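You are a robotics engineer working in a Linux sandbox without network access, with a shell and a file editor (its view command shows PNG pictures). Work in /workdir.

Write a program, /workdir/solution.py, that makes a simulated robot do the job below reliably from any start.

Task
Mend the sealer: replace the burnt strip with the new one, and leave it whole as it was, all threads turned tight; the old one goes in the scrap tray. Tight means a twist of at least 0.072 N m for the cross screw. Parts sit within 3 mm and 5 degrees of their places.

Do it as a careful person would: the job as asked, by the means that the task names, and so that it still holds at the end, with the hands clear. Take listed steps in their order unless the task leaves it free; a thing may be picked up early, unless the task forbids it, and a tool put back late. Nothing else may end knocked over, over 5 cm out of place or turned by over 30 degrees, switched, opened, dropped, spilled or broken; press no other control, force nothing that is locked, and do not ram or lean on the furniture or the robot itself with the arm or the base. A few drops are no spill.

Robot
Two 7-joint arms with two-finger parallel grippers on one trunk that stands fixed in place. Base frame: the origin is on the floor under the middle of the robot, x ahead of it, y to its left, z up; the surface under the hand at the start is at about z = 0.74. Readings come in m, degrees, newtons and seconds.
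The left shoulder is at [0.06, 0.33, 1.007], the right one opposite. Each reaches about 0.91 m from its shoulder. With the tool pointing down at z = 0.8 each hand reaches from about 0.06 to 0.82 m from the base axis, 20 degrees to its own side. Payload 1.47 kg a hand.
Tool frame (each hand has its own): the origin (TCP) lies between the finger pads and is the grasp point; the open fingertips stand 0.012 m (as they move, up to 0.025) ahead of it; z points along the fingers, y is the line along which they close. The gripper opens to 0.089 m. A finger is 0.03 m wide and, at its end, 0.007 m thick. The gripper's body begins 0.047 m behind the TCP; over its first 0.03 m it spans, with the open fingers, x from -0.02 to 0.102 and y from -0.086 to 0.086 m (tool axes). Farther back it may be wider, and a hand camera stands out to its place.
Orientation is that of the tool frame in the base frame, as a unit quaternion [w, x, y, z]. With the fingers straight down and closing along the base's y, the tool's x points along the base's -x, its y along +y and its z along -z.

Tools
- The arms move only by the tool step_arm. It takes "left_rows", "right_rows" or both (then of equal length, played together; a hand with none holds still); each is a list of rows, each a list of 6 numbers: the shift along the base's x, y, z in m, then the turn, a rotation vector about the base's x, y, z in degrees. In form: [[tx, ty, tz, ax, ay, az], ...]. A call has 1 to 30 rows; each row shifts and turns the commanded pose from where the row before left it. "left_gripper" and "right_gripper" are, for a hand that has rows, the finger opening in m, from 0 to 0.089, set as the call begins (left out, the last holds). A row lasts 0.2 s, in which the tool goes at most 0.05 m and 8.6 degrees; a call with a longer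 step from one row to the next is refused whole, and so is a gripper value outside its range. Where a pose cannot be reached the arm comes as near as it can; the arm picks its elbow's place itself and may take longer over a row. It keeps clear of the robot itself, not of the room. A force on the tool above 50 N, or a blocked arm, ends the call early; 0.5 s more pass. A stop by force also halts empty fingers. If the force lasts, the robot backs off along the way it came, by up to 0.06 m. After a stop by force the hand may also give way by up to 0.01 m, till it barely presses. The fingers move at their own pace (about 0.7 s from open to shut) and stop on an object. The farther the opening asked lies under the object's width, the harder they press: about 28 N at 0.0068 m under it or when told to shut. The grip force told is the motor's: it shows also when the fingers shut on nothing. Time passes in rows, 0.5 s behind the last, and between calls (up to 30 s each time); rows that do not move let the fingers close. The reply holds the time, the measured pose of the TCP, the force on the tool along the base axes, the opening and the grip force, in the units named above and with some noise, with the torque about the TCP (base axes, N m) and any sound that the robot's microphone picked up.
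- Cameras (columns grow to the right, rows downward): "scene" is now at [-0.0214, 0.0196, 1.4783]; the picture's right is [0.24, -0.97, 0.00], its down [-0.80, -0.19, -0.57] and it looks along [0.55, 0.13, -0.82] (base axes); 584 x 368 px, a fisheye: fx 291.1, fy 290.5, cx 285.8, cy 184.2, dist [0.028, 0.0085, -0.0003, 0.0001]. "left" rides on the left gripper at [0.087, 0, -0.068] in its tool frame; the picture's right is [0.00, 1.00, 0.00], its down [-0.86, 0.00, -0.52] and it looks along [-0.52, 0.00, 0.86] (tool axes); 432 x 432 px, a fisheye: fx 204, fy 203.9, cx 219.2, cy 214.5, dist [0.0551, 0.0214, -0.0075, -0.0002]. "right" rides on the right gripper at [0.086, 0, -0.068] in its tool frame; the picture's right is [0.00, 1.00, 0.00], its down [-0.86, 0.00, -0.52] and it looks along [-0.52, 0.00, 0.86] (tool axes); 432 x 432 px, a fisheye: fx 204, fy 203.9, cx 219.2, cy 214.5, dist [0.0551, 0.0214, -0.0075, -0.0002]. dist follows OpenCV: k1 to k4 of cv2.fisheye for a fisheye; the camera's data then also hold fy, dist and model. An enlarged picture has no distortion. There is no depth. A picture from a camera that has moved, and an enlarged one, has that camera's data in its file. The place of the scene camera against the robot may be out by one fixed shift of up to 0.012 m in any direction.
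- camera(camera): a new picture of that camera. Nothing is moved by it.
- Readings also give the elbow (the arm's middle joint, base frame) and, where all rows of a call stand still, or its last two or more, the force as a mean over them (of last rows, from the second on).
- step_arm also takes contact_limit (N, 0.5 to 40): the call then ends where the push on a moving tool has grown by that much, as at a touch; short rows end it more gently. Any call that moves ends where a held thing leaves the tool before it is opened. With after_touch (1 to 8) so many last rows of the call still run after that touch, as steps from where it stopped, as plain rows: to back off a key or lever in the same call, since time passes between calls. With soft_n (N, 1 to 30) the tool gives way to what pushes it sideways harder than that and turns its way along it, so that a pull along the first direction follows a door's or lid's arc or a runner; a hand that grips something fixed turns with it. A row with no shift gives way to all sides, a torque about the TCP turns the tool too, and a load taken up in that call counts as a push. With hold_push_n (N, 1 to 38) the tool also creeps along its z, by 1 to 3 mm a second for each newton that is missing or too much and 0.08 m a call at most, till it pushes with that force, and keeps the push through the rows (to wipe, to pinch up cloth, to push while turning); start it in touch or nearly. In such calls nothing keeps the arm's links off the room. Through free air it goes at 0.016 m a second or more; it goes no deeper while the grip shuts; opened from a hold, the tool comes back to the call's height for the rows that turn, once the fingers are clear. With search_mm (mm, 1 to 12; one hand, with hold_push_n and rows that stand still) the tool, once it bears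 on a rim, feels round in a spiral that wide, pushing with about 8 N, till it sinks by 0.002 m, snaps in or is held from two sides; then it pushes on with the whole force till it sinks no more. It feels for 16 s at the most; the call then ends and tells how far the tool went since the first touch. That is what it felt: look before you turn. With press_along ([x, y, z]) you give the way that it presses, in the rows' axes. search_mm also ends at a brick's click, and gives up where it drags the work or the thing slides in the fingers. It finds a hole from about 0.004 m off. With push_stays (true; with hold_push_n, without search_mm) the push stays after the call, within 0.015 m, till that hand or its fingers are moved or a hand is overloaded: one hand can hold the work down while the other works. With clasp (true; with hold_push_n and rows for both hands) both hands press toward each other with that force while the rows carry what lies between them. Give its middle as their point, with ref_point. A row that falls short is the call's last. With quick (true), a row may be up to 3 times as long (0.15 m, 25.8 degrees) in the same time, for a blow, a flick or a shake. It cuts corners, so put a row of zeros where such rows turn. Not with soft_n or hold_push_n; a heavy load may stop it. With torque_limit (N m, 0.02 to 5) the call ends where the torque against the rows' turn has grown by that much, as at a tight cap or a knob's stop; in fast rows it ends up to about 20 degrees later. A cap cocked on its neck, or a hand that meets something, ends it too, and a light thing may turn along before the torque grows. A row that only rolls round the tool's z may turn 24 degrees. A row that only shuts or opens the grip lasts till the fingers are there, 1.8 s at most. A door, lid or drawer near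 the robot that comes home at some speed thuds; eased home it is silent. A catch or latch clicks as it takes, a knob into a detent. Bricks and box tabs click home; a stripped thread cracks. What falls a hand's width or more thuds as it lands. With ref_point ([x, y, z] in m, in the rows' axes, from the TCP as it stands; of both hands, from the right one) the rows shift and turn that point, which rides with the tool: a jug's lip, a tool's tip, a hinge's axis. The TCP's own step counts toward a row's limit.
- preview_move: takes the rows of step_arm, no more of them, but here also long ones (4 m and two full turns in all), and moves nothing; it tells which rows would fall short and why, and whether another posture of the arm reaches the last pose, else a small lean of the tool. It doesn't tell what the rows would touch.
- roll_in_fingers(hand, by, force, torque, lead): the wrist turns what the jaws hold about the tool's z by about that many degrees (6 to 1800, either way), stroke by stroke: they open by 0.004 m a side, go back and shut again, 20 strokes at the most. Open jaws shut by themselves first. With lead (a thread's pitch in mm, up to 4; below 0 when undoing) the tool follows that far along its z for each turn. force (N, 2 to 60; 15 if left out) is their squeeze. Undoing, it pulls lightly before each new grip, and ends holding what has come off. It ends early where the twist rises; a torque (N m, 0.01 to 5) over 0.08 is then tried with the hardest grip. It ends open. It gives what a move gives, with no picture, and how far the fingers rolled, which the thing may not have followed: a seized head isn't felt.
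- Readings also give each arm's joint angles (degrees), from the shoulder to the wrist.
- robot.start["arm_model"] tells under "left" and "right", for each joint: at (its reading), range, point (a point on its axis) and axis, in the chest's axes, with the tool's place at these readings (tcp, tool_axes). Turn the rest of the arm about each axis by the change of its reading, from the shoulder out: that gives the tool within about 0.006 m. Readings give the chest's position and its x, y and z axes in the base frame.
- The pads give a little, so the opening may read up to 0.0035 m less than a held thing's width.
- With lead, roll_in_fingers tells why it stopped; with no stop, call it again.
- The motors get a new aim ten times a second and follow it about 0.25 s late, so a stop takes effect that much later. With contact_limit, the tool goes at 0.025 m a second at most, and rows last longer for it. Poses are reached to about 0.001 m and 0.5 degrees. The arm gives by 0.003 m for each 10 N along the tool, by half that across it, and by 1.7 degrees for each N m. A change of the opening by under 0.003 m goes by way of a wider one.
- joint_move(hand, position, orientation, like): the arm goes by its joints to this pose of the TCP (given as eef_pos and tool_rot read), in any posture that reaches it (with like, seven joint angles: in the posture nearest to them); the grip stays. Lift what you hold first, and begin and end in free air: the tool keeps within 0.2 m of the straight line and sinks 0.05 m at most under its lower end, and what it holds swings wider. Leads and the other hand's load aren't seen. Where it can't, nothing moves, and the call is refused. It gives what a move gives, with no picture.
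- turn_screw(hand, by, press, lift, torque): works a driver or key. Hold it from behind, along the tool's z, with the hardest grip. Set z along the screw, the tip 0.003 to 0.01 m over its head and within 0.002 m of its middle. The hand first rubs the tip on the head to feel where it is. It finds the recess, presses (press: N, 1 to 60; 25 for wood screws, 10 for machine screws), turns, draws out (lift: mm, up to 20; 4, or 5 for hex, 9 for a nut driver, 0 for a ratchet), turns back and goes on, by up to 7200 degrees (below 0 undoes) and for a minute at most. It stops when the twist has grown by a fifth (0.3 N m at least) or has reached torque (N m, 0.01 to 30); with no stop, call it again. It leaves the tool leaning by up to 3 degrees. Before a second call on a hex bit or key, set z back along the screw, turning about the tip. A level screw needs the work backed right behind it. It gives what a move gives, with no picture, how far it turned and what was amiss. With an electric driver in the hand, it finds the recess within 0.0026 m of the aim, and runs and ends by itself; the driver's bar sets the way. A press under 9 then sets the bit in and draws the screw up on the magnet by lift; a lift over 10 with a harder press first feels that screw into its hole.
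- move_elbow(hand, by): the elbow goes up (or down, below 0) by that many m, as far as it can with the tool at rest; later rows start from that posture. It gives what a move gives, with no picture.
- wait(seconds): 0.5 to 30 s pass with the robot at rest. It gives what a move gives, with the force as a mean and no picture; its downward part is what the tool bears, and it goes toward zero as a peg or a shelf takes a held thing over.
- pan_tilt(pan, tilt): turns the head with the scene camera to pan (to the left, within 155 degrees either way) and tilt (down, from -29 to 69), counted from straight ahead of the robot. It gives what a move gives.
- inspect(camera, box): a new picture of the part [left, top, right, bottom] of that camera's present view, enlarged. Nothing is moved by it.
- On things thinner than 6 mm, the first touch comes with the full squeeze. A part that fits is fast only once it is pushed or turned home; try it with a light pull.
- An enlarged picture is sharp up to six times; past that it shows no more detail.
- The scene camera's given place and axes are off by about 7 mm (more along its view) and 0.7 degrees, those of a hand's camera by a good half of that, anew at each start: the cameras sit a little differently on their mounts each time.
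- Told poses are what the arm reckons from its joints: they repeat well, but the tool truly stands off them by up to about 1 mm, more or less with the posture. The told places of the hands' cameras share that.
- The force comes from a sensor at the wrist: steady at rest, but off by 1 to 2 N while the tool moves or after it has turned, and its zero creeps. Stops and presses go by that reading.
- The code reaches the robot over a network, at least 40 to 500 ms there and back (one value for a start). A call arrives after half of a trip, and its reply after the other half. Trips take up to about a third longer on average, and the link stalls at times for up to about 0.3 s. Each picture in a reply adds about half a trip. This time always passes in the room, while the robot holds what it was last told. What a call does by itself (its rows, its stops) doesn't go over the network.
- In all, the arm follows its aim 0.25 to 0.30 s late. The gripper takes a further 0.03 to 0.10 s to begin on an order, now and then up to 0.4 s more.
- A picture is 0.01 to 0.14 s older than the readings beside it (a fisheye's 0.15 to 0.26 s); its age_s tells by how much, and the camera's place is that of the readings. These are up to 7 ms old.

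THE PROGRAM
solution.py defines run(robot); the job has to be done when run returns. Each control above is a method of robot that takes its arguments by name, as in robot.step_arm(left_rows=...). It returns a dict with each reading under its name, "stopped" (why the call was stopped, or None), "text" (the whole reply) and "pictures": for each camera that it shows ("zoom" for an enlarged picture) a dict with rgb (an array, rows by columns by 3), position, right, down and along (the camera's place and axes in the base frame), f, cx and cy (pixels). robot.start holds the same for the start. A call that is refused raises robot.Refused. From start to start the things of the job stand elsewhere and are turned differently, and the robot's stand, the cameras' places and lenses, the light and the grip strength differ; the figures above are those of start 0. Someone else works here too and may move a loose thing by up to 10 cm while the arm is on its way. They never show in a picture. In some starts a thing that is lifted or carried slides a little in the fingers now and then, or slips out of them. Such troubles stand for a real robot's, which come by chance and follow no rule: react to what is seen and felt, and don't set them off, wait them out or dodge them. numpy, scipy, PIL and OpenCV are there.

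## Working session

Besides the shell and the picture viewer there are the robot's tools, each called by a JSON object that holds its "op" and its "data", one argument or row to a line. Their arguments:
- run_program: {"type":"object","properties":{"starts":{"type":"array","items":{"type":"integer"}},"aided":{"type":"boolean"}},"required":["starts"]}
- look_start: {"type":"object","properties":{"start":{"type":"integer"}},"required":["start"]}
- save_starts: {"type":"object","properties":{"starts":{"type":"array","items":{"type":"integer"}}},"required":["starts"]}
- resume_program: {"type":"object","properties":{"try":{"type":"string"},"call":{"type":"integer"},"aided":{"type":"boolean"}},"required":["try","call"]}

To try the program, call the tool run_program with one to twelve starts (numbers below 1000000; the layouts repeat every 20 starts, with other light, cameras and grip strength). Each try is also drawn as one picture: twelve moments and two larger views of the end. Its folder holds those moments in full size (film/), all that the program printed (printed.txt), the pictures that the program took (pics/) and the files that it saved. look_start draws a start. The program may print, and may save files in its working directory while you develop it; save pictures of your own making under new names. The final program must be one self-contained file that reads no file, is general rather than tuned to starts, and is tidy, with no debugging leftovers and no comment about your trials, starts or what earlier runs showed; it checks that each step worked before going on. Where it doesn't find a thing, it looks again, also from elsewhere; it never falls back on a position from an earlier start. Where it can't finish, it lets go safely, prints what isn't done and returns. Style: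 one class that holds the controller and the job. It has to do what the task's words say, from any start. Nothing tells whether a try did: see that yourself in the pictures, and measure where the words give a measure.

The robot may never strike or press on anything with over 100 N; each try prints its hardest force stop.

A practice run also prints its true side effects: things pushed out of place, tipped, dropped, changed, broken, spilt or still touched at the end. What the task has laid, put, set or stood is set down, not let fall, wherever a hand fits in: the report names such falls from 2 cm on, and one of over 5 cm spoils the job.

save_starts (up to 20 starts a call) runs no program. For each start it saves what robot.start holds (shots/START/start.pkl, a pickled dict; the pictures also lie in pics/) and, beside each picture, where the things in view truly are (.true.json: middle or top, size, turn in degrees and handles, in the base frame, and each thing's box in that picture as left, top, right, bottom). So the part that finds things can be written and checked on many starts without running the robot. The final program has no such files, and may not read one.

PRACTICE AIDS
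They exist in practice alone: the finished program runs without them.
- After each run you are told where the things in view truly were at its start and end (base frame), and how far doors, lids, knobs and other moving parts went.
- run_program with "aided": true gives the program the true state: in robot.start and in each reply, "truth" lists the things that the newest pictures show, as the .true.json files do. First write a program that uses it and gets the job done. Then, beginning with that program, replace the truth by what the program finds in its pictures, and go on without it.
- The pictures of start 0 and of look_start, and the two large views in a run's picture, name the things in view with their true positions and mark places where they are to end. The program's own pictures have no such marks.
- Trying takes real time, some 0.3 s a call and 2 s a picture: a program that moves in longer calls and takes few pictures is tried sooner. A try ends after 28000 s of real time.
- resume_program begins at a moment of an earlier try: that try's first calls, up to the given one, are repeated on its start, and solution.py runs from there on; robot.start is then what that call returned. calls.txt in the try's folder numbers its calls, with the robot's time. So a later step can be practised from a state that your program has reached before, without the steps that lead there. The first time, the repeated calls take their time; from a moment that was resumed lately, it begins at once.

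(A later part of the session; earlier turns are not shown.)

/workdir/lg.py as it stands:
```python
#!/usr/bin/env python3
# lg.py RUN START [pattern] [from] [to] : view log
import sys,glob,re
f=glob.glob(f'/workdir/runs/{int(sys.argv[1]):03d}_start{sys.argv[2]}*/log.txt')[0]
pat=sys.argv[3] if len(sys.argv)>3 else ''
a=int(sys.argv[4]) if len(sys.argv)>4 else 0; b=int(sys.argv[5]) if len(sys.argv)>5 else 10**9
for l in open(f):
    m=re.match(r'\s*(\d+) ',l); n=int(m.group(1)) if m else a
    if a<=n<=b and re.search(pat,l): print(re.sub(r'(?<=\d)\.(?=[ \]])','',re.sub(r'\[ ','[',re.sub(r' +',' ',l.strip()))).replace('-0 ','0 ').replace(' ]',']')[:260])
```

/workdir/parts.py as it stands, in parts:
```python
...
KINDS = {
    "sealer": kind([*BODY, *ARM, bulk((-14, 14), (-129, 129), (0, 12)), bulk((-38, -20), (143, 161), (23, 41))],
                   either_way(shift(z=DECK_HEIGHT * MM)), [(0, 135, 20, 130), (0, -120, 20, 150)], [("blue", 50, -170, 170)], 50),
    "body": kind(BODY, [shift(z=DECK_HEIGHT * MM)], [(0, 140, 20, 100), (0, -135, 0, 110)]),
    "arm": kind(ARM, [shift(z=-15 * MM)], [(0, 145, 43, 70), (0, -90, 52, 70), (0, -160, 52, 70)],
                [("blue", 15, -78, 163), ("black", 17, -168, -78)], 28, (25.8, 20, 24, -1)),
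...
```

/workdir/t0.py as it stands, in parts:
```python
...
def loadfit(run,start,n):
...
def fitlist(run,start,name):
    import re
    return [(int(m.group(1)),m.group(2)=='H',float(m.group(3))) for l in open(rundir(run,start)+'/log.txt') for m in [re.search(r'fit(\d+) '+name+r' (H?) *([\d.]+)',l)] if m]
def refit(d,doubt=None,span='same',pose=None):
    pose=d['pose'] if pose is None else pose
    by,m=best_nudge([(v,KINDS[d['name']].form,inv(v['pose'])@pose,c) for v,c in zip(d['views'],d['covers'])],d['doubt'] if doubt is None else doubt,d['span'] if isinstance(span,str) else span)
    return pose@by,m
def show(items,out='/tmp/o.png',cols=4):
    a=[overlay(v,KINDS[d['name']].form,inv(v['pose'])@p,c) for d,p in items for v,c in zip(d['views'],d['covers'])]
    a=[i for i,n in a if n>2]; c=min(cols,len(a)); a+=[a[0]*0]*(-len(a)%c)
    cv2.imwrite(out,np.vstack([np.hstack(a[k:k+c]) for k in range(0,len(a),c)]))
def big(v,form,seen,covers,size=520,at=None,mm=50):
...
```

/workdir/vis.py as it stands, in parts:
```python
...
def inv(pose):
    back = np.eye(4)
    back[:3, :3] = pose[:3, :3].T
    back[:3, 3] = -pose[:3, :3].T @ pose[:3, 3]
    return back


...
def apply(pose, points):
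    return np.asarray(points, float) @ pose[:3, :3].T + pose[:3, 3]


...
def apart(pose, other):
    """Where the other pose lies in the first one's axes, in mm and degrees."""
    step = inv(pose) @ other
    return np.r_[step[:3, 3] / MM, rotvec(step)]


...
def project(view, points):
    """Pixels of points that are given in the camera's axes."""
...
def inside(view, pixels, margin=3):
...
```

```bash
cd /workdir && ./lg.py 31 100 '' 856 930 | cut -c1-170 | grep -v 'step_ r 1 .*w [0-9.]*$' | sed 's/stopped in row/row/'
```

```text
856 1824 fit178 cover 0.87 moved [-0.13 0.09 0 0 0 -0.02] at [-0.13 0.09 0 0 0 -0.02]
856 1824 RELEASED cover [-0.13 0.09 0 0 0 -0.02]
856 1824 truth strip cover [0 0 6] yaw -90.0 tilt 0 z [0 12]
856 1824 STEP 11 set the left screw in real 2670
857 1828 step_ r 11 [341.7 -270.5 856.8] [0.1 0 -89.7] F [-0.3, -0.1, 0.0] w 38.4
858 1830 step_ r 2 [341.6 -270.8 846.4] [-0.1 -0.1 -89.7] F [0.3, -0.2, 0.1] w 38.4
860 1831 fit179 left screw 0.97 moved [0.37 0.22 0 0 0 -0.01] at [-61.31 -305.03 -46 0 0 -0.12]
861 1834 step_ r 12 [341.2 -270.6 800.9] [-0.1 -0.1 -89.7] F [0.2, 0.1, 0.1] w 14.4
862 1834 fit180 left screw 0.98 moved [0.19 0.31 0 0 0 -0.01] at [-61.11 -304.72 -46 0 0 -0.12]
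864 1838 step_ r 6 [342.3 -270.2 793.4] [-0.1 -0.1 -89.7] F [-0.1, -0.1, 0.5] w 14.4 row 6 (right hand): TOUCH;
865 1838 fit181 left screw 0.98 moved [-0.22 0.16 0 0 0 0.01] at [-61.33 -304.56 -46 0 0 -0.12]
868 1842 step_ r 5 [341.8 -269.8 811.2] [0 -0.1 -90.2] F [0.1, -0.4, 0.2] w 8.8
869 1845 step_ r 7 [341.3 -269.3 902] [0.1 -0.1 -90.2] F [-0.2, -0.2, -0.1] w 8.8
870 1849 step_ r 15 [401.8 153.8 901.3] [0.1 0.3 -89.8] F [-0.1, -0.1, 0.2] w 8.8 [46, 27, 10, 92, -5, 61, -32]
871 1850 step_ r 2 [401.1 153.5 892.2] [-0.3 -0.1 -89.7] F [0.1, 0.4, 0.0] w 8.8
875 1850 fit182 left screw H 0.87 moved [0.1 -1 -0.36 -1.46 -0.12 0] at [-0.22 116.88 53.09 -1.47 0.04 0.01]
875 1850 fit183 body 0.72 moved [0.74 -0.32 0 0 0 0.05] at [402.35 29.3 814 0 0 0.3]
877 1857 step_ r 9 [401.5 153.3 857.4] [0.9 1.1 -89.8] F [0.1, 0.1, 0.2] w 8.8
880 1857 fit184 left screw H 0.82 moved [-0.03 0.79 0.83 0.62 0.03 0] at [-0.55 118.52 19.01 0.65 0.04 -0.02]
880 1857 fit185 body 0.66 moved [-0.05 -0.19 0 0 0 0.04] at [402.3 29.11 814 0 0 0.33]
882 1863 step_ r 11 [402 152.8 847.2] [0.5 0.6 -89.7] F [0.2, 0.0, 0.2] w 8.8 row 10 (right hand): TOUCH;
883 1863 fit186 left screw H 1.00 moved [0.02 1.05 0.84 -0.08 -0.02 0] at [0.11 119.13 9.45 0.13 0.04 -0.03]
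885 1867 step_ r 8 [401.7 152.7 877.2] [0.6 0.6 -89.7] F [0.1, 0.1, -0.2] w 14.8
887 1868 fit187 left screw 0.91 moved [0.1 0.35 0 0 0 0.01] at [0.1 118.35 8 0 0 0.01]
887 1868 RELEASED left screw [0.1 0.35 0 0 0 0.01]
887 1868 truth cross screw [0 119 4] yaw 121.0 tilt 0 z [-4 12]
887 1868 STEP 12 set the right screw in real 2750
888 1872 step_ r 14 [339.4 -235.9 846.1] [0.1 0.1 -89.7] F [-0.2, 0.4, 0.2] w 14.8
890 1874 fit188 right screw 0.83 moved [0.29 -0.22 0 0 0 -0.01] at [-62.64 -259.09 -46 0 0 -0.06]
891 1877 step_ r 12 [340.8 -235.5 800.1] [0 0 -89.7] F [-0.1, -0.1, 0.0] w 14.8
892 1877 fit189 right screw 0.96 moved [-0.24 -0.07 0 0 0 -0.01] at [-62.88 -259.16 -46 0 0 -0.07]
894 1880 step_ r 6 [341.4 -235.2 793.4] [0 0 -89.7] F [0.5, -0.1, 0.1] w 14.8 row 6 (right hand): TOUCH;
895 1880 fit190 right screw 0.96 moved [0.01 0.02 0 0 0 0] at [-62.87 -259.14 -46 0 0 -0.07]
898 1885 step_ r 5 [340.7 -236.5 811] [0 0 -89.7] F [0.2, 0.2, -0.2] w 8.8
899 1886 step_ r 5 [339.9 -236.9 871.2] [-0.1 0.3 -89.7] F [0.0, 0.0, 0.1] w 8.8
900 1888 step_ r 6 [403.3 -94.3 892.2] [-0.1 0.3 -89.7] F [0.1, -0.2, 0.1] w 8.8
903 1888 fit191 right screw H 0.64 moved [0.04 6.66 6.85 10.93 -0.08 -0.01] at [-0.63 -112.03 59.67 11.08 0.26 -0.06]
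903 1888 fit192 body 0.79 moved [-1.38 -0.04 0 0 0 0] at [400.92 29.06 814 0 0 0.33]
904 1892 step_ r 3 [402 -98 887.2] [-9 -8.4 -89.5] F [0.3, -0.1, -0.1] w 8.8
905 1895 step_ r 9 [401.9 -95.7 854.9] [-8 -8.5 -89.5] F [0.4, 2.5, 0.5] w 8.8 row 9 (right hand): TOUCH;
906 1897 step_ r 6 [401.4 -93.8 875.4] [-8.4 -8.2 -89.4] F [0.3, 0.0, -0.3] w 8.8
906 1897 TROUBLE something is in the way of the right screw
907 1898 step_ r 5 [401.4 -94.6 893] [-8.4 -8.2 -89.4] F [0.1, 0.2, -0.1] w 8.8
911 1900 fit193 right screw H 0.68 moved [0.01 -6.68 -4.56 -8.06 -0.42 0.03] at [-0.49 -126.22 48.81 -8.2 -0.18 -0.04]
911 1900 fit194 body 0.86 moved [-0.15 -0.13 0 0 0 0.08] at [400.77 28.93 814 0 0 0.41]
912 1903 step_ r 3 [402.2 -95.2 892.4] [-2.8 -2 -89.7] F [-0.1, 0.2, 0.0] w 8.8
913 1906 step_ r 9 [402.2 -95.4 856.6] [-2.8 -2 -89.6] F [0.0, 0.0, -0.1] w 8.8
916 1906 fit195 right screw H 0.76 moved [-0.02 -0.48 -0.35 -3.05 -0.4 0.01] at [-0.24 -119.78 17.96 -3.16 -0.36 -0.03]
916 1906 fit196 body 0.72 moved [-0.09 -0.2 0 0 0 -0.02] at [400.68 28.74 814 0 0 0.39]
917 1908 step_ r 2 [402.3 -96 857] [-0.5 0.9 -89.6] F [0.2, -0.3, 0.0] w 8.8
920 1908 fit197 right screw H 0.68 moved [0.16 7.04 7.25 19.89 -0.13 -0.01] at [-0.13 -111.92 25.38 19.95 0.03 -0.01]
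920 1908 fit198 body 0.68 moved [-0.18 0.43 0 0 0 0.04] at [400.5 29.17 814 0 0 0.44]
921 1915 step_ r 13 [402.6 -96 853.7] [-16.6 -14.8 -88.8] F [1.0, 0.3, 2.1] w 8.8
924 1915 fit199 right screw H 0.75 moved [-0.19 -8.14 -3.91 -19.26 -0.01 0] at [0.05 -127.21 15.13 -19.47 0.22 -0.11]
924 1915 fit200 body 0.59 moved [0 0.42 0 0 0 0.04] at [400.5 29.59 814 0 0 0.47]
925 1922 step_ r 13 [402.4 -96.9 854.9] [-1.4 0.6 -89.5] F [-0.2, -0.2, -0.2] w 8.8
926 1923 step_ r 11 [402.3 -96.5 854.3] [-1.4 0.6 -89.5] F [0.0, 0.2, 0.0] w 8.8 row 3 (right hand): TOUCH;
927 1935 step_ r 1 [402.5 -95.1 846] [-0.6 1.1 -89.6] F [0.5, 0.6, 1.0] w 8.8 the right tool went since the first touch: [-0.0006, 0.0007, -0.0082] | row 1 (ri
928 1935 fit201 right screw H 0.96 moved [0.07 -0.03 1.14 -0.22 -0.01 0] at [0.17 -117.77 8.91 0.52 0.16 -0.14]
930 1939 step_ r 8 [403.2 -95 875.5] [-0.8 1 -89.6] F [-0.1, -0.2, 0.2] w 14.8
```

```bash
cd /workdir && cat > /tmp/a.py <<'E'
exec(open('t0.py').read())
ims=[]
for n in (182,184,186,191,193,195,197,199):
    d=loadfit(31,100,n); form=KINDS[d['name']].form
    p0,m0=refit(d,span=None); print(n,round(m0,2),round(d['mark'],2),apart(d['pose'],p0),d['doubt'])
    pose=d['result'] if n in (191,197) else p0
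    def merit(vc):
        p=apply(inv(vc[0]['pose'])@pose,[0,0,0]); return vc[0]['lens']['f']/np.linalg.norm(p)*inside(vc[0],project(vc[0],p))
    v,c=max(zip(d['views'],d['covers']),key=merit); ims.append(big(v,form,inv(v['pose'])@pose,c,400,(0,0,-3),30))
cv2.imwrite('/tmp/o.png',np.vstack([np.hstack(ims[:4]),np.hstack(ims[4:8])]))
E
python3 /tmp/a.py
```

```text
182 0.87 0.87 [ 0.1  -1.   -0.36 -1.46 -0.12  0.  ] [0.4 3.  2.  2.  0.7 0.7]
184 0.82 0.82 [-0.03  0.79  0.83  0.62  0.03 -0.  ] [0.4 3.  2.  2.  0.7 0.7]
186 1.0 1.0 [ 0.02  1.05  0.84 -0.08 -0.02  0.  ] [0.4 3.  2.  2.  0.7 0.7]
191 0.56 0.64 [ 0.11  1.06  1.13  0.84 -0.42  0.  ] [0.4 3.  2.  2.  0.7 0.7]
193 0.4 0.68 [ 0.12 -2.36 -1.53 -2.47 -0.2   0.01] [0.4 3.  2.  2.  0.7 0.7]
195 0.69 0.76 [-0.01  0.57  0.66 -2.12 -0.17  0.  ] [0.4 3.  2.  2.  0.7 0.7]
197 0.62 0.68 [ 0.02  0.73  0.84 -0.18 -0.39  0.  ] [0.4 3.  2.  2.  0.7 0.7]
199 0.64 0.75 [ 0.04  1.93  0.9   0.12 -0.18  0.  ] [0.4 3.  2.  2.  0.7 0.7]
```

View /tmp/o.png

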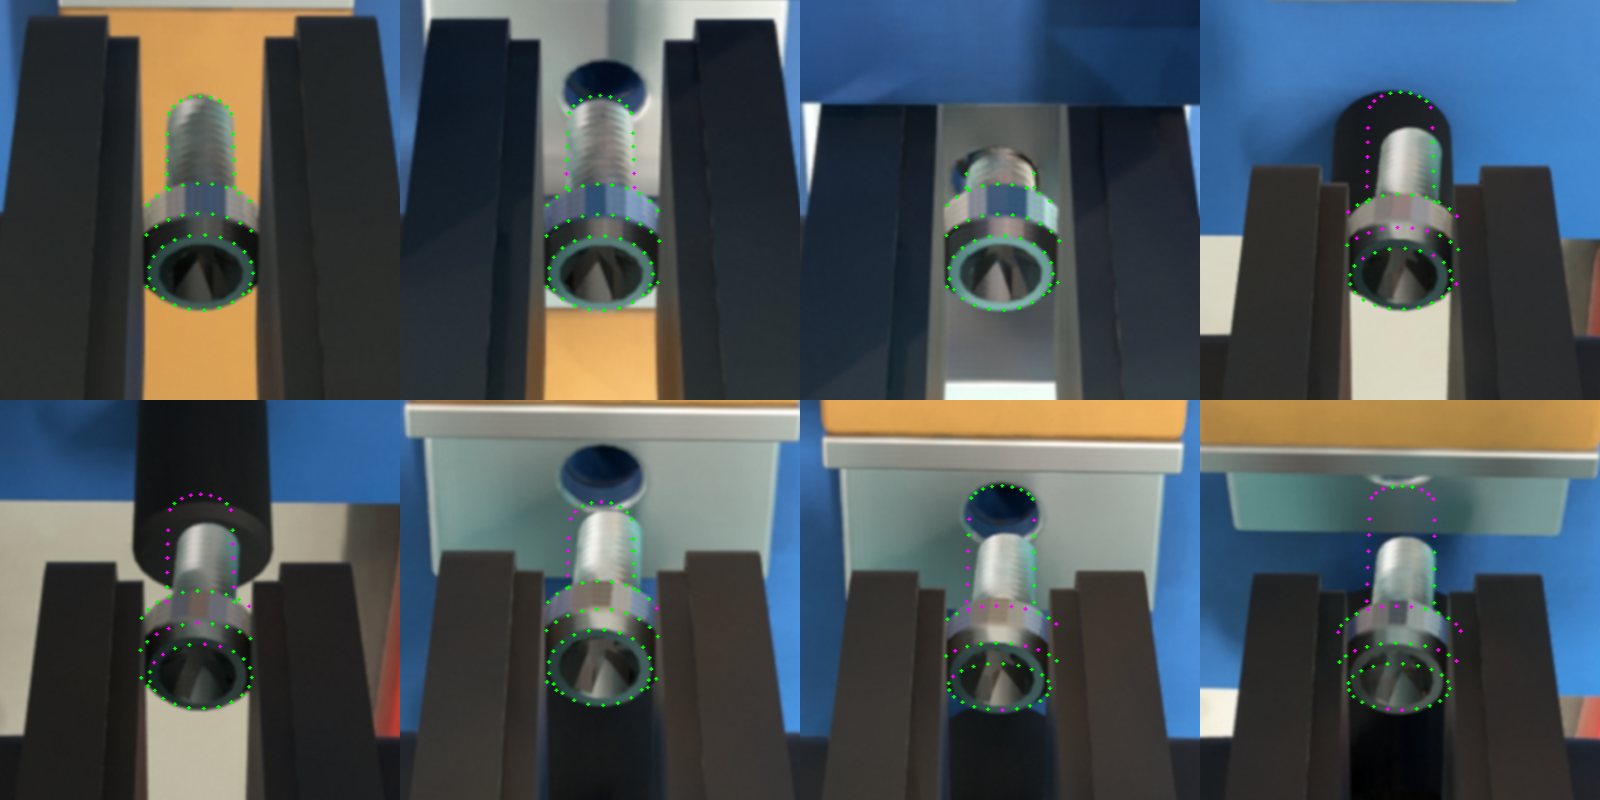

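```bash
cd /workdir && ./lg.py 31 100 '' 988 1040 | cut -c1-170 | grep -v 'turn {' | sed 's/stopped in row/row/'; ./lg.py 31 100 '' 1261 1310 | cut -c1-170 | grep -v 'turn {' | sed 's/stopped in row/row/'
```

```text
988 2227 turn_ l 0 [403.3 167.8 975] [-1.8 -1 124.6] F [-0.9, -0.4, 0.4] w 29.2 [26, -19, -1, 135, -1, 62, -29] turned: 43.0 | stopped: the bit has left its recess
989 2229 step_ l 8 [402.8 167.7 1004.5] [-2 -0.8 124.6] F [-0.2, 0.5, -0.3] w 29.2
990 2231 joint l 0 [402.6 146.6 1032.9] [0.1 -0.1 90.2] F [0.6, 0.8, -0.8] w 29.2 [35, -18, -6, 124, -2, 74, -60]
991 2233 step_ l 6 [326.8 280.3 1092] [0 0 90.4] F [0.6, 1.0, -0.8] w 29.2
994 2233 fit215 driver H 0.72 moved [-5.74 8.62 -7.6 7.14 0.1 -4.93] at [-73.66 255.02 259.77 -33.87 103.11 -115.14]
995 2240 step_ r 26 [374.1 -261.5 1021.1] [0.3 0.1 89.8] F [0.0, -0.4, 0.0] w 14.8 [23, -31, -9, 136, -4, 75, 107]
998 2240 fit216 driver H 0.73 moved [1.87 -1.6 2.57 -0.78 0.01 0.55] at [-73.62 252.03 261.5 -33.54 103.94 -114.18]
999 2244 step_ l 11 [401.7 -9.3 1053.4] [-38.5 17.9 56] F [0.6, 2.4, -1.8] w 29.2
1000 2246 step_ r 1 [374 -260.4 1021.2] [0.4 0.1 90] F [0.2, -0.2, -0.1] w 58.0
1001 2248 step_ r 7 [404.6 -115.3 1096.6] [35.1 -34.7 84.7] F [-0.1, 0.1, 0.0] w 58.0
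1002 2253 step_ r 23 [404 -50.6 1032] [35.2 -34.8 84.6] F [0.2, 0.1, 0.0] w 58.0 [42, -21, -18, 138, 46, 51, 89]
1003 2255 step_ r 1 [402.3 -50.3 1032.2] [35.3 -34.8 84.9] F [-4.3, 0.1, 1.3] w 29.2
1004 2257 step_ l 1 [404.3 -10 1052.7] [-38.5 17.7 56] F [0.7, 2.4, -1.0] w 58.4
1005 2260 step_ l 7 [395.9 54.7 1129.8] [-38.5 17.7 56] F [0.6, 1.4, -1.3] w 58.4
1006 2262 step_ r 8 [374 -259 1020.6] [0.1 0.1 89.9] F [0.6, -0.2, -0.2] w 28.4
1007 2264 step_ r 5 [374 -259.6 1039] [0.1 0 89.9] F [-0.3, 0.1, -1.1] w 28.4
1008 2265 step_ r 4 [374.1 -260 1019.9] [0.1 0 89.9] F [0.0, 0.1, -0.4] w 28.4
1011 2265 fit217 driver H 0.65 moved [0.14 -2.29 9.25 -9.85 -0.09 1.53] at [-30.89 -260.85 198.44 -0.17 15.54 -178.05]
1012 2270 step_ r 8 [403.4 -48.8 1029.6] [27.9 -27.1 85.3] F [0.2, 0.0, -0.8] w 28.4
1013 2271 step_ l 1 [396.3 54.6 1129.8] [-38.5 17.7 56] F [0.9, 2.1, -0.9] w 58.4
1014 2274 step_ l 9 [404.9 60 1120.4] [-44.8 -0.2 -0.2] F [3.8, 2.7, -1.1] w 58.4
1015 2279 step_ l 23 [405 -4.5 1056.2] [-44.9 -0.2 -0.1] F [0.1, 0.6, 0.2] w 58.4 [76, -22, -39, 133, 34, 41, -166]
1016 2281 step_ l 1 [404.9 -3.2 1055.7] [-45 0 -0.5] F [1.3, 2.7, -0.3] w 36.4
1016 2281 TROUBLE the left hand missed the driver
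1017 2282 step_ l 1 [404.8 -4.3 1056.1] [-45 0.1 -0.5] F [0.0, 0.4, -0.4] w 48.4
1018 2286 step_ l 18 [404.3 44.2 1106.8] [-45 0 -0.5] F [0.2, -0.2, 0.1] w 48.4 [69, -30, -37, 130, 26, 52, -161]
1019 2288 step_ r 5 [403.1 -48.7 1047.7] [27.7 -27.2 85.3] F [0.3, 0.0, -0.8] w 28.0
1020 2290 step_ r 8 [373.5 -260 1020] [-0.1 -0.1 89.8] F [0.3, -0.2, -0.9] w 28.0
1023 2290 fit218 driver H 0.96 moved [-0.38 -5.26 -1.21 5.54 0 -1.1] at [-30.88 -255.75 198.17 0.04 6.96 -179.73]
1024 2295 step_ r 8 [404.1 -52.4 1024.3] [31.6 -32.1 85.4] F [0.1, -0.7, -0.3] w 27.6
1025 2296 step_ l 1 [404.3 44.2 1106.6] [-45 0.1 -0.5] F [-0.4, -0.1, -0.2] w 58.4
1026 2297 step_ l 1 [403.4 58.8 1120.8] [-45 0 -0.5] F [-0.6, 0.1, -0.2] w 58.4
1027 2302 step_ l 23 [403.7 -6.1 1056.7] [-44.9 0 -0.5] F [-0.1, -0.7, 0.6] w 58.4 [76, -22, -39, 133, 34, 42, -167]
1028 2303 step_ l 1 [403.9 -4.4 1056.4] [-44.9 -0.2 -0.4] F [-0.2, 2.7, 0.2] w 33.6
1029 2304 step_ r 1 [403.9 -52.2 1023.5] [31.8 -31.8 85.2] F [0.0, -0.2, -0.1] w 57.6
1030 2307 step_ r 7 [403.7 -117.6 1100.1] [32 -32 85.6] F [0.3, 0.2, -0.1] w 57.6
1031 2309 step_ r 6 [373.5 -259.7 1020] [0.4 -0.1 89.8] F [0.0, -0.2, -0.3] w 57.6
1032 2315 step_ r 26 [330.1 -499.5 1050.5] [-0.3 0 -89.8] F [0.2, 0.0, 0.0] w 57.6 [55, -68, -47, 127, -45, 106, -73]
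1033 2318 step_ l 15 [326.7 279 1091] [0.1 -0.1 90.4] F [-2.8, -2.9, 0.7] w 33.6 [21, -40, -6, 131, -4, 89, -74]
1036 2318 fit219 driver H 0.76 moved [-0.52 -1.15 -0.11 -0.2 0.04 -0.24] at [-74.05 247.94 255.25 -32.07 109.19 -108.33]
1037 2326 step_ r 26 [373.8 -260.3 1019.8] [0 0.3 90.2] F [0.1, -0.2, 0.1] w 57.6 [23, -31, -9, 136, -5, 75, 107]
1040 2326 fit220 driver H 0.76 moved [0.12 -0.29 0.22 -0.03 0.04 0.04] at [-73.82 247.99 255.93 -32 109.25 -108.31]
1261 3231 turn_ l 0 [393.4 -85.6 978.3] [0 0.6 -14.2] F [4.0, 0.8, -2.7] w 31.2 [49, 12, 2, 100, 0, 68, -143] turned: 121.0 | stopped: the bit has found no recess
1262 3234 step_ l 8 [393.2 -85.5 1006.6] [0.1 0.6 -14.1] F [-0.4, 0.2, -1.1] w 31.2
1263 3237 joint l 0 [404.3 -93 1041.4] [0.1 -0.3 90] F [-4.2, -0.6, 0.9] w 31.2 [72, 14, -24, 88, 6, 79, -43]
1264 3241 step_ l 13 [328.1 280.4 1093.6] [-0.1 0.4 89.8] F [-4.3, -1.2, 0.5] w 31.2
1267 3241 fit264 driver H 0.73 moved [-0.1 0.19 0.17 0.07 0.01 0.16] at [-74.08 247.07 258.56 -84.54 26.44 -24.65]
1268 3244 step_ l 13 [357 126.5 1065.9] [0.5 0 89.6] F [-4.5, -2.2, 1.2] w 0.0 heard: thud | row 7 (left hand): the held thing left the tool; the commanded pos
1268 3244 TROUBLE the driver slipped out of the fingers
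1269 3248 step_ l 15 [358.4 126.2 994.4] [0 0.1 90.3] F [0.3, 0.3, -0.3] w 0.0 [64, -25, -26, 134, -11, 69, -45]
1271 3248 fit265 driver 0.63 moved [-6.38 -1.33 -0.09 0 0.13 -2] at [-200.7 144.36 -46.8 -3.33 2.29 -69.18]
1274 3248 fit266 driver 0.78 moved [-0.34 0.12 0.01 0 0.02 -0.33] at [-200.72 144.72 -46.8 -3.32 2.31 -69.51]
1274 3248 SPOT driver left [-200.72 144.72 -46.8 -3.32 2.31 -69.51]
1274 3248 truth cross screwdriver [-153 157 -50] yaw 17.0 tilt 101 z [-76 -23]
1275 3262 step_ l 13 [330.6 502.9 1050.9] [0 0.3 90.2] F [0.7, -0.1, -0.5] w 0.0
1276 3263 step_ l 1 [330.6 501.2 1050.6] [0 0.1 90.2] F [-0.1, 0.0, -0.1] w 0.0
1277 3269 step_ r 25 [244.9 191.2 856.5] [-39.8 -6.8 -155] F [0.1, -0.7, 0.4] w 57.6 [73, 41, -16, 78, 28, 86, 31]
1278 3270 step_ r 1 [244.5 191 856.6] [-39.8 -6.7 -154.9] F [0.0, -0.6, 0.5] w 46.4
1281 3270 fit267 driver 0.90 moved [0.32 -1.37 -0.09 0 0.01 -0.08] at [-201.88 143.94 -46.8 -3.32 2.31 -69.59]
1282 3274 step_ r 12 [240.7 188.1 810.4] [-39.8 -6.7 -154.9] F [0.0, 0.2, 0.2] w 46.4
1285 3274 fit268 driver 0.89 moved [-0.08 0.21 0.01 0 0 0] at [-201.72 144.09 -46.8 -3.32 2.31 -69.59]
1286 3277 step_ r 1 [240.6 188.4 810.9] [-39.8 -6.7 -154.8] F [0.0, -0.1, 0.0] w 46.8
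1287 3281 step_ r 20 [239.5 188.8 781] [-39.8 -6.7 -154.8] F [0.0, 0.0, 0.0] w 46.4 [74, 46, -16, 83, 30, 78, 27]
1290 3281 fit269 driver 0.93 moved [-0.12 -0.19 -0.01 0 0.01 -0.11] at [-201.94 144.13 -46.8 -3.32 2.31 -69.69]
1291 3283 step_ r 1 [238.3 188.7 781.3] [-40.1 -7.2 -155.4] F [0.2, 0.2, -0.3] w 46.4
1292 3285 step_ r 1 [238.7 188.5 781.5] [-40.1 -7.2 -155.4] F [0.5, 0.5, 0.2] w 25.6
1293 3286 step_ r 1 [238.6 188.5 781.5] [-40.1 -7.2 -155.4] F [0.0, 0.0, -0.1] w 46.8
1294 3289 step_ r 13 [260.8 196.1 825.9] [-40.1 -7.2 -155.4] F [-0.3, -0.3, -0.2] w 46.8
1295 3291 step_ r 4 [260.5 196.3 875.4] [-40.1 -7.2 -155.4] F [0.0, -0.2, -0.3] w 46.8
1296 3297 step_ r 25 [330.1 -501.8 1050.4] [-0.1 0.1 -89.7] F [0.2, 0.0, -0.3] w 46.8 [53, -67, -47, 127, -44, 105, -74]
1297 3301 step_ l 12 [284.6 176 993] [0 0.1 90.2] F [-0.1, -0.1, -0.1] w 0.0
1299 3301 fit270 driver 0.78 moved [-4.96 -2.22 -0.15 0 0.05 -0.73] at [-200.81 145.87 -46.8 -3.31 2.33 -70.3]
1302 3301 fit271 driver 0.94 moved [0.28 0.25 0.02 0 0 0.04] at [-200.49 145.69 -46.8 -3.31 2.33 -70.26]
1302 3301 SPOT driver left [-200.49 145.69 -46.8 -3.31 2.33 -70.26]
1302 3301 truth cross screwdriver [-153 158 -50] yaw 16.0 tilt 101 z [-76 -23]
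1303 3315 step_ l 12 [331 500.2 1050.4] [0 0.1 90.2] F [-0.5, 0.3, -0.1] w 0.0
1304 3320 step_ r 25 [245.4 191.4 858.6] [-40.3 -7 -155.4] F [0.0, -0.1, 0.4] w 46.8 [74, 41, -17, 78, 29, 87, 31]
1305 3321 step_ r 1 [245.6 191.1 858.3] [-40.3 -7 -155.4] F [-0.1, 0.0, -0.2] w 46.8
1308 3321 fit272 driver 0.85 moved [-0.33 -1.48 -0.1 0 -0.01 0.1] at [-201.99 145.5 -46.8 -3.31 2.33 -70.16]
1309 3326 step_ r 12 [240.6 190.7 812.2] [-40.3 -6.9 -155.8] F [0.2, 0.0, -0.1] w 46.8
```

```bash
cd /workdir && grep -l -i 'slipped\|left the tool' runs/*/log.txt; for f in $(grep -l 'slipped' runs/02[0-9]*/log.txt runs/03*/log.txt); do echo "== $f"; grep -B4 'TROUBLE.*slipped' $f | grep -v fit | sed 's/  */ /g' | cut -c1-125; done 2>/dev/null | tail -48
```

```text
runs/015_start53/log.txt
runs/015_start58/log.txt
runs/029_start100/log.txt
runs/029_start102/log.txt
runs/029_start110/log.txt
runs/029_start113/log.txt
runs/031_start100/log.txt
runs/031_start115/log.txt
 239 333 TROUBLE the driver slipped out of the fingers
== runs/029_start102/log.txt
 202 257 step_ r 1 [ 311.5 -290.1 779.5] [ -2.9 -3.4 -90. ] F [0.0, -0.2, 0.2] w 46.1 
 203 258 step_ r 1 [ 311. -289.9 779.6] [ -2.9 -2.7 -90. ] F [-0.6, 0.4, -0.1] w 30.0 
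 204 260 step_ r 6 [ 310.9 -290.2 800. ] [ -2.9 -2.7 -90. ] F [0.2, 0.0, -1.2] w 30.0 
 205 263 step_ r 8 [ 311.3 -290.3 1020.1] [ -2.9 -2.8 -90. ] F [0.1, 0.1, -0.3] w 9.9 heard: thud
 205 263 TROUBLE the driver slipped out of the fingers
== runs/029_start110/log.txt
 332 776 step_ l 3 [ 400. -87.3 1023. ] [ 0.1 -0.1 89.6] F [0.5, -0.2, -0.9] w 34.0 
 333 778 step_ l 8 [ 399.9 -87. 1009.2] [-0.3 0.3 89.6] F [0.0, -0.6, -1.0] w 34.0 
 334 803 turn_ l 0 [ 404.2 -85.4 1000.8] [ 0.1 -0.3 -118.2] F [0.3, -0.3, -0.2] w 0.0 [56, 12, -7, 96, 2, 71, 111] turned: -1
 334 803 turn {'stopped': 'the bit has slid off the head', 'time_s': 802.6, 'turned': -129.0}
 334 803 TROUBLE the driver slipped out of the fingers
== runs/029_start113/log.txt
 143 183 step_ l 1 [321.5 348.4 786.7] [ 0. 0.1 90. ] F [0.0, 0.1, 0.3] w 31.5 
 144 184 step_ l 1 [321.5 348.5 786.7] [ 0. 0.1 90. ] F [-0.1, 0.1, 0.2] w 16.1 
 145 186 step_ l 5 [321.7 348.6 804.8] [ 0. 0.1 90. ] F [0.1, -0.2, -0.1] w 11.3 
 146 187 step_ l 1 [321.7 349.2 820. ] [ 0. 0.1 90.1] F [-0.2, 0.0, 0.1] w 0.0 stopped in row 1 (left hand): the held thing l
 146 187 TROUBLE the new strip slipped out of the fingers
--
 786 1781 step_ r 2 [ 420.7 -259.8 1049.7] [-0.1 0.3 89.8] F [-0.2, 0.2, -0.1] w 58.0 
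 787 1787 step_ r 26 [ 329.5 -499.3 1049.8] [ -0. -0.1 -89.6] F [-0.4, 0.3, 0.3] w 58.0 [61, -75, -46, 127, -49, 112, -68] 
 788 1788 step_ l 2 [ 450.8 -3.9 1089.7] [-45. -0.1 0.1] F [-0.1, -0.2, -0.8] w 34.0 
 789 1793 step_ l 15 [ 377. 328.6 1088.3] [ 0. -0.1 89.8] F [0.1, -0.3, 0.0] w 0.0 [82, -60, -44, 122, -39, 105, -46] heard: 
 789 1793 TROUBLE the driver slipped out of the fingers
== runs/031_start100/log.txt
 81 120 step_ l 1 [403.7 10.3 862.3] [ 0.1 0.3 90.3] F [0.1, 0.3, 0.2] w 41.6 
 82 122 step_ l 1 [403.6 9.6 862.1] [ 0.1 0.4 90. ] F [0.2, -0.6, 0.5] w 26.0 
 83 124 step_ l 8 [403.4 9.4 893.5] [ 0.1 0.4 90. ] F [0.5, -0.2, -0.3] w 17.2 
 84 125 step_ l 1 [403. 9.5 893.7] [ 0.1 0.4 90. ] F [0.2, -0.1, -0.2] w 0.0 stopped in row 1 (left hand): the held thing lef
 84 125 TROUBLE the arm slipped out of the fingers
--
 552 1257 step_ r 1 [ 259. -292. 780.8] [ -2.7 -2.9 -90.8] F [-0.2, 0.4, -0.1] w 46.0 
 553 1259 step_ r 1 [ 259.1 -292. 780.9] [ -3.2 -2.6 -90.7] F [-0.7, -0.2, 0.5] w 30.4 
 554 1260 step_ r 5 [ 258.3 -291.7 798.5] [ -3.2 -2.7 -90.7] F [0.3, -0.1, -0.9] w 30.4 
 555 1262 step_ r 3 [ 258.3 -292. 828.8] [ -3.2 -2.7 -90.8] F [0.2, 0.0, -0.2] w 11.6 
 555 1262 TROUBLE the driver slipped out of the fingers
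--
1263 3237 joint l 0 [ 404.3 -93. 1041.4] [ 0.1 -0.3 90. ] F [-4.2, -0.6, 0.9] w 31.2 [72, 14, -24, 88, 6, 79, -43] 
1264 3241 step_ l 13 [ 328.1 280.4 1093.6] [-0.1 0.4 89.8] F [-4.3, -1.2, 0.5] w 31.2 
1268 3244 step_ l 13 [ 357. 126.5 1065.9] [ 0.5 -0. 89.6] F [-4.5, -2.2, 1.2] w 0.0 heard: thud | stopped in row 7 (left hand
1268 3244 TROUBLE the driver slipped out of the fingers
== runs/031_start115/log.txt
 293 549 truth cross screw [ 0. -119. 5.] yaw 10.0 tilt 0 z [-3. 13.]
 294 551 step_ l 1 [ 501. -141.1 1039.9] [ 0.1 0.1 90.1] F [0.3, 0.0, -1.2] w 29.5 
 295 555 step_ l 16 [ 440.9 331.3 1041.4] [-0.1 0.1 90.1] F [0.0, 0.1, -0.9] w 29.5 [59, -31, -47, 123, -22, 80, -70] 
 296 557 step_ l 11 [ 440.5 330.7 1010.8] [-0.3 -0.3 90.1] F [0.0, 0.0, 0.1] w 0.0 heard: thud | stopped in row 9 (left hand)
 296 557 TROUBLE the driver slipped out of the fingers
```

```bash
cd /workdir && cat > /tmp/a.py <<'E'
exec(open('t0.py').read())
F=[f for f in fitlist(31,100,'driver') if f[1]]
print(F[-14:])
it=[]
for n in (F[-3][0],217):
    d=loadfit(31,100,n); it.append((d,d['result'])); print(n,apart(d['tool'][d['hand']],d['result']))
show(it,cols=3)
E
python3 /tmp/a.py
```

```text
[(227, True, 0.98), (228, True, 0.96), (231, True, 0.62), (234, True, 0.74), (237, True, 0.83), (240, True, 0.82), (243, True, 0.83), (246, True, 0.81), (249, True, 0.8), (252, True, 0.79), (255, True, 0.82), (258, True, 0.84), (261, True, 0.82), (264, True, 0.73)]
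258 [  2.46  -0.01  20.9   83.26 -47.18 -42.42]
217 [-29.29   0.14   7.91 123.72 120.44  10.42]
```

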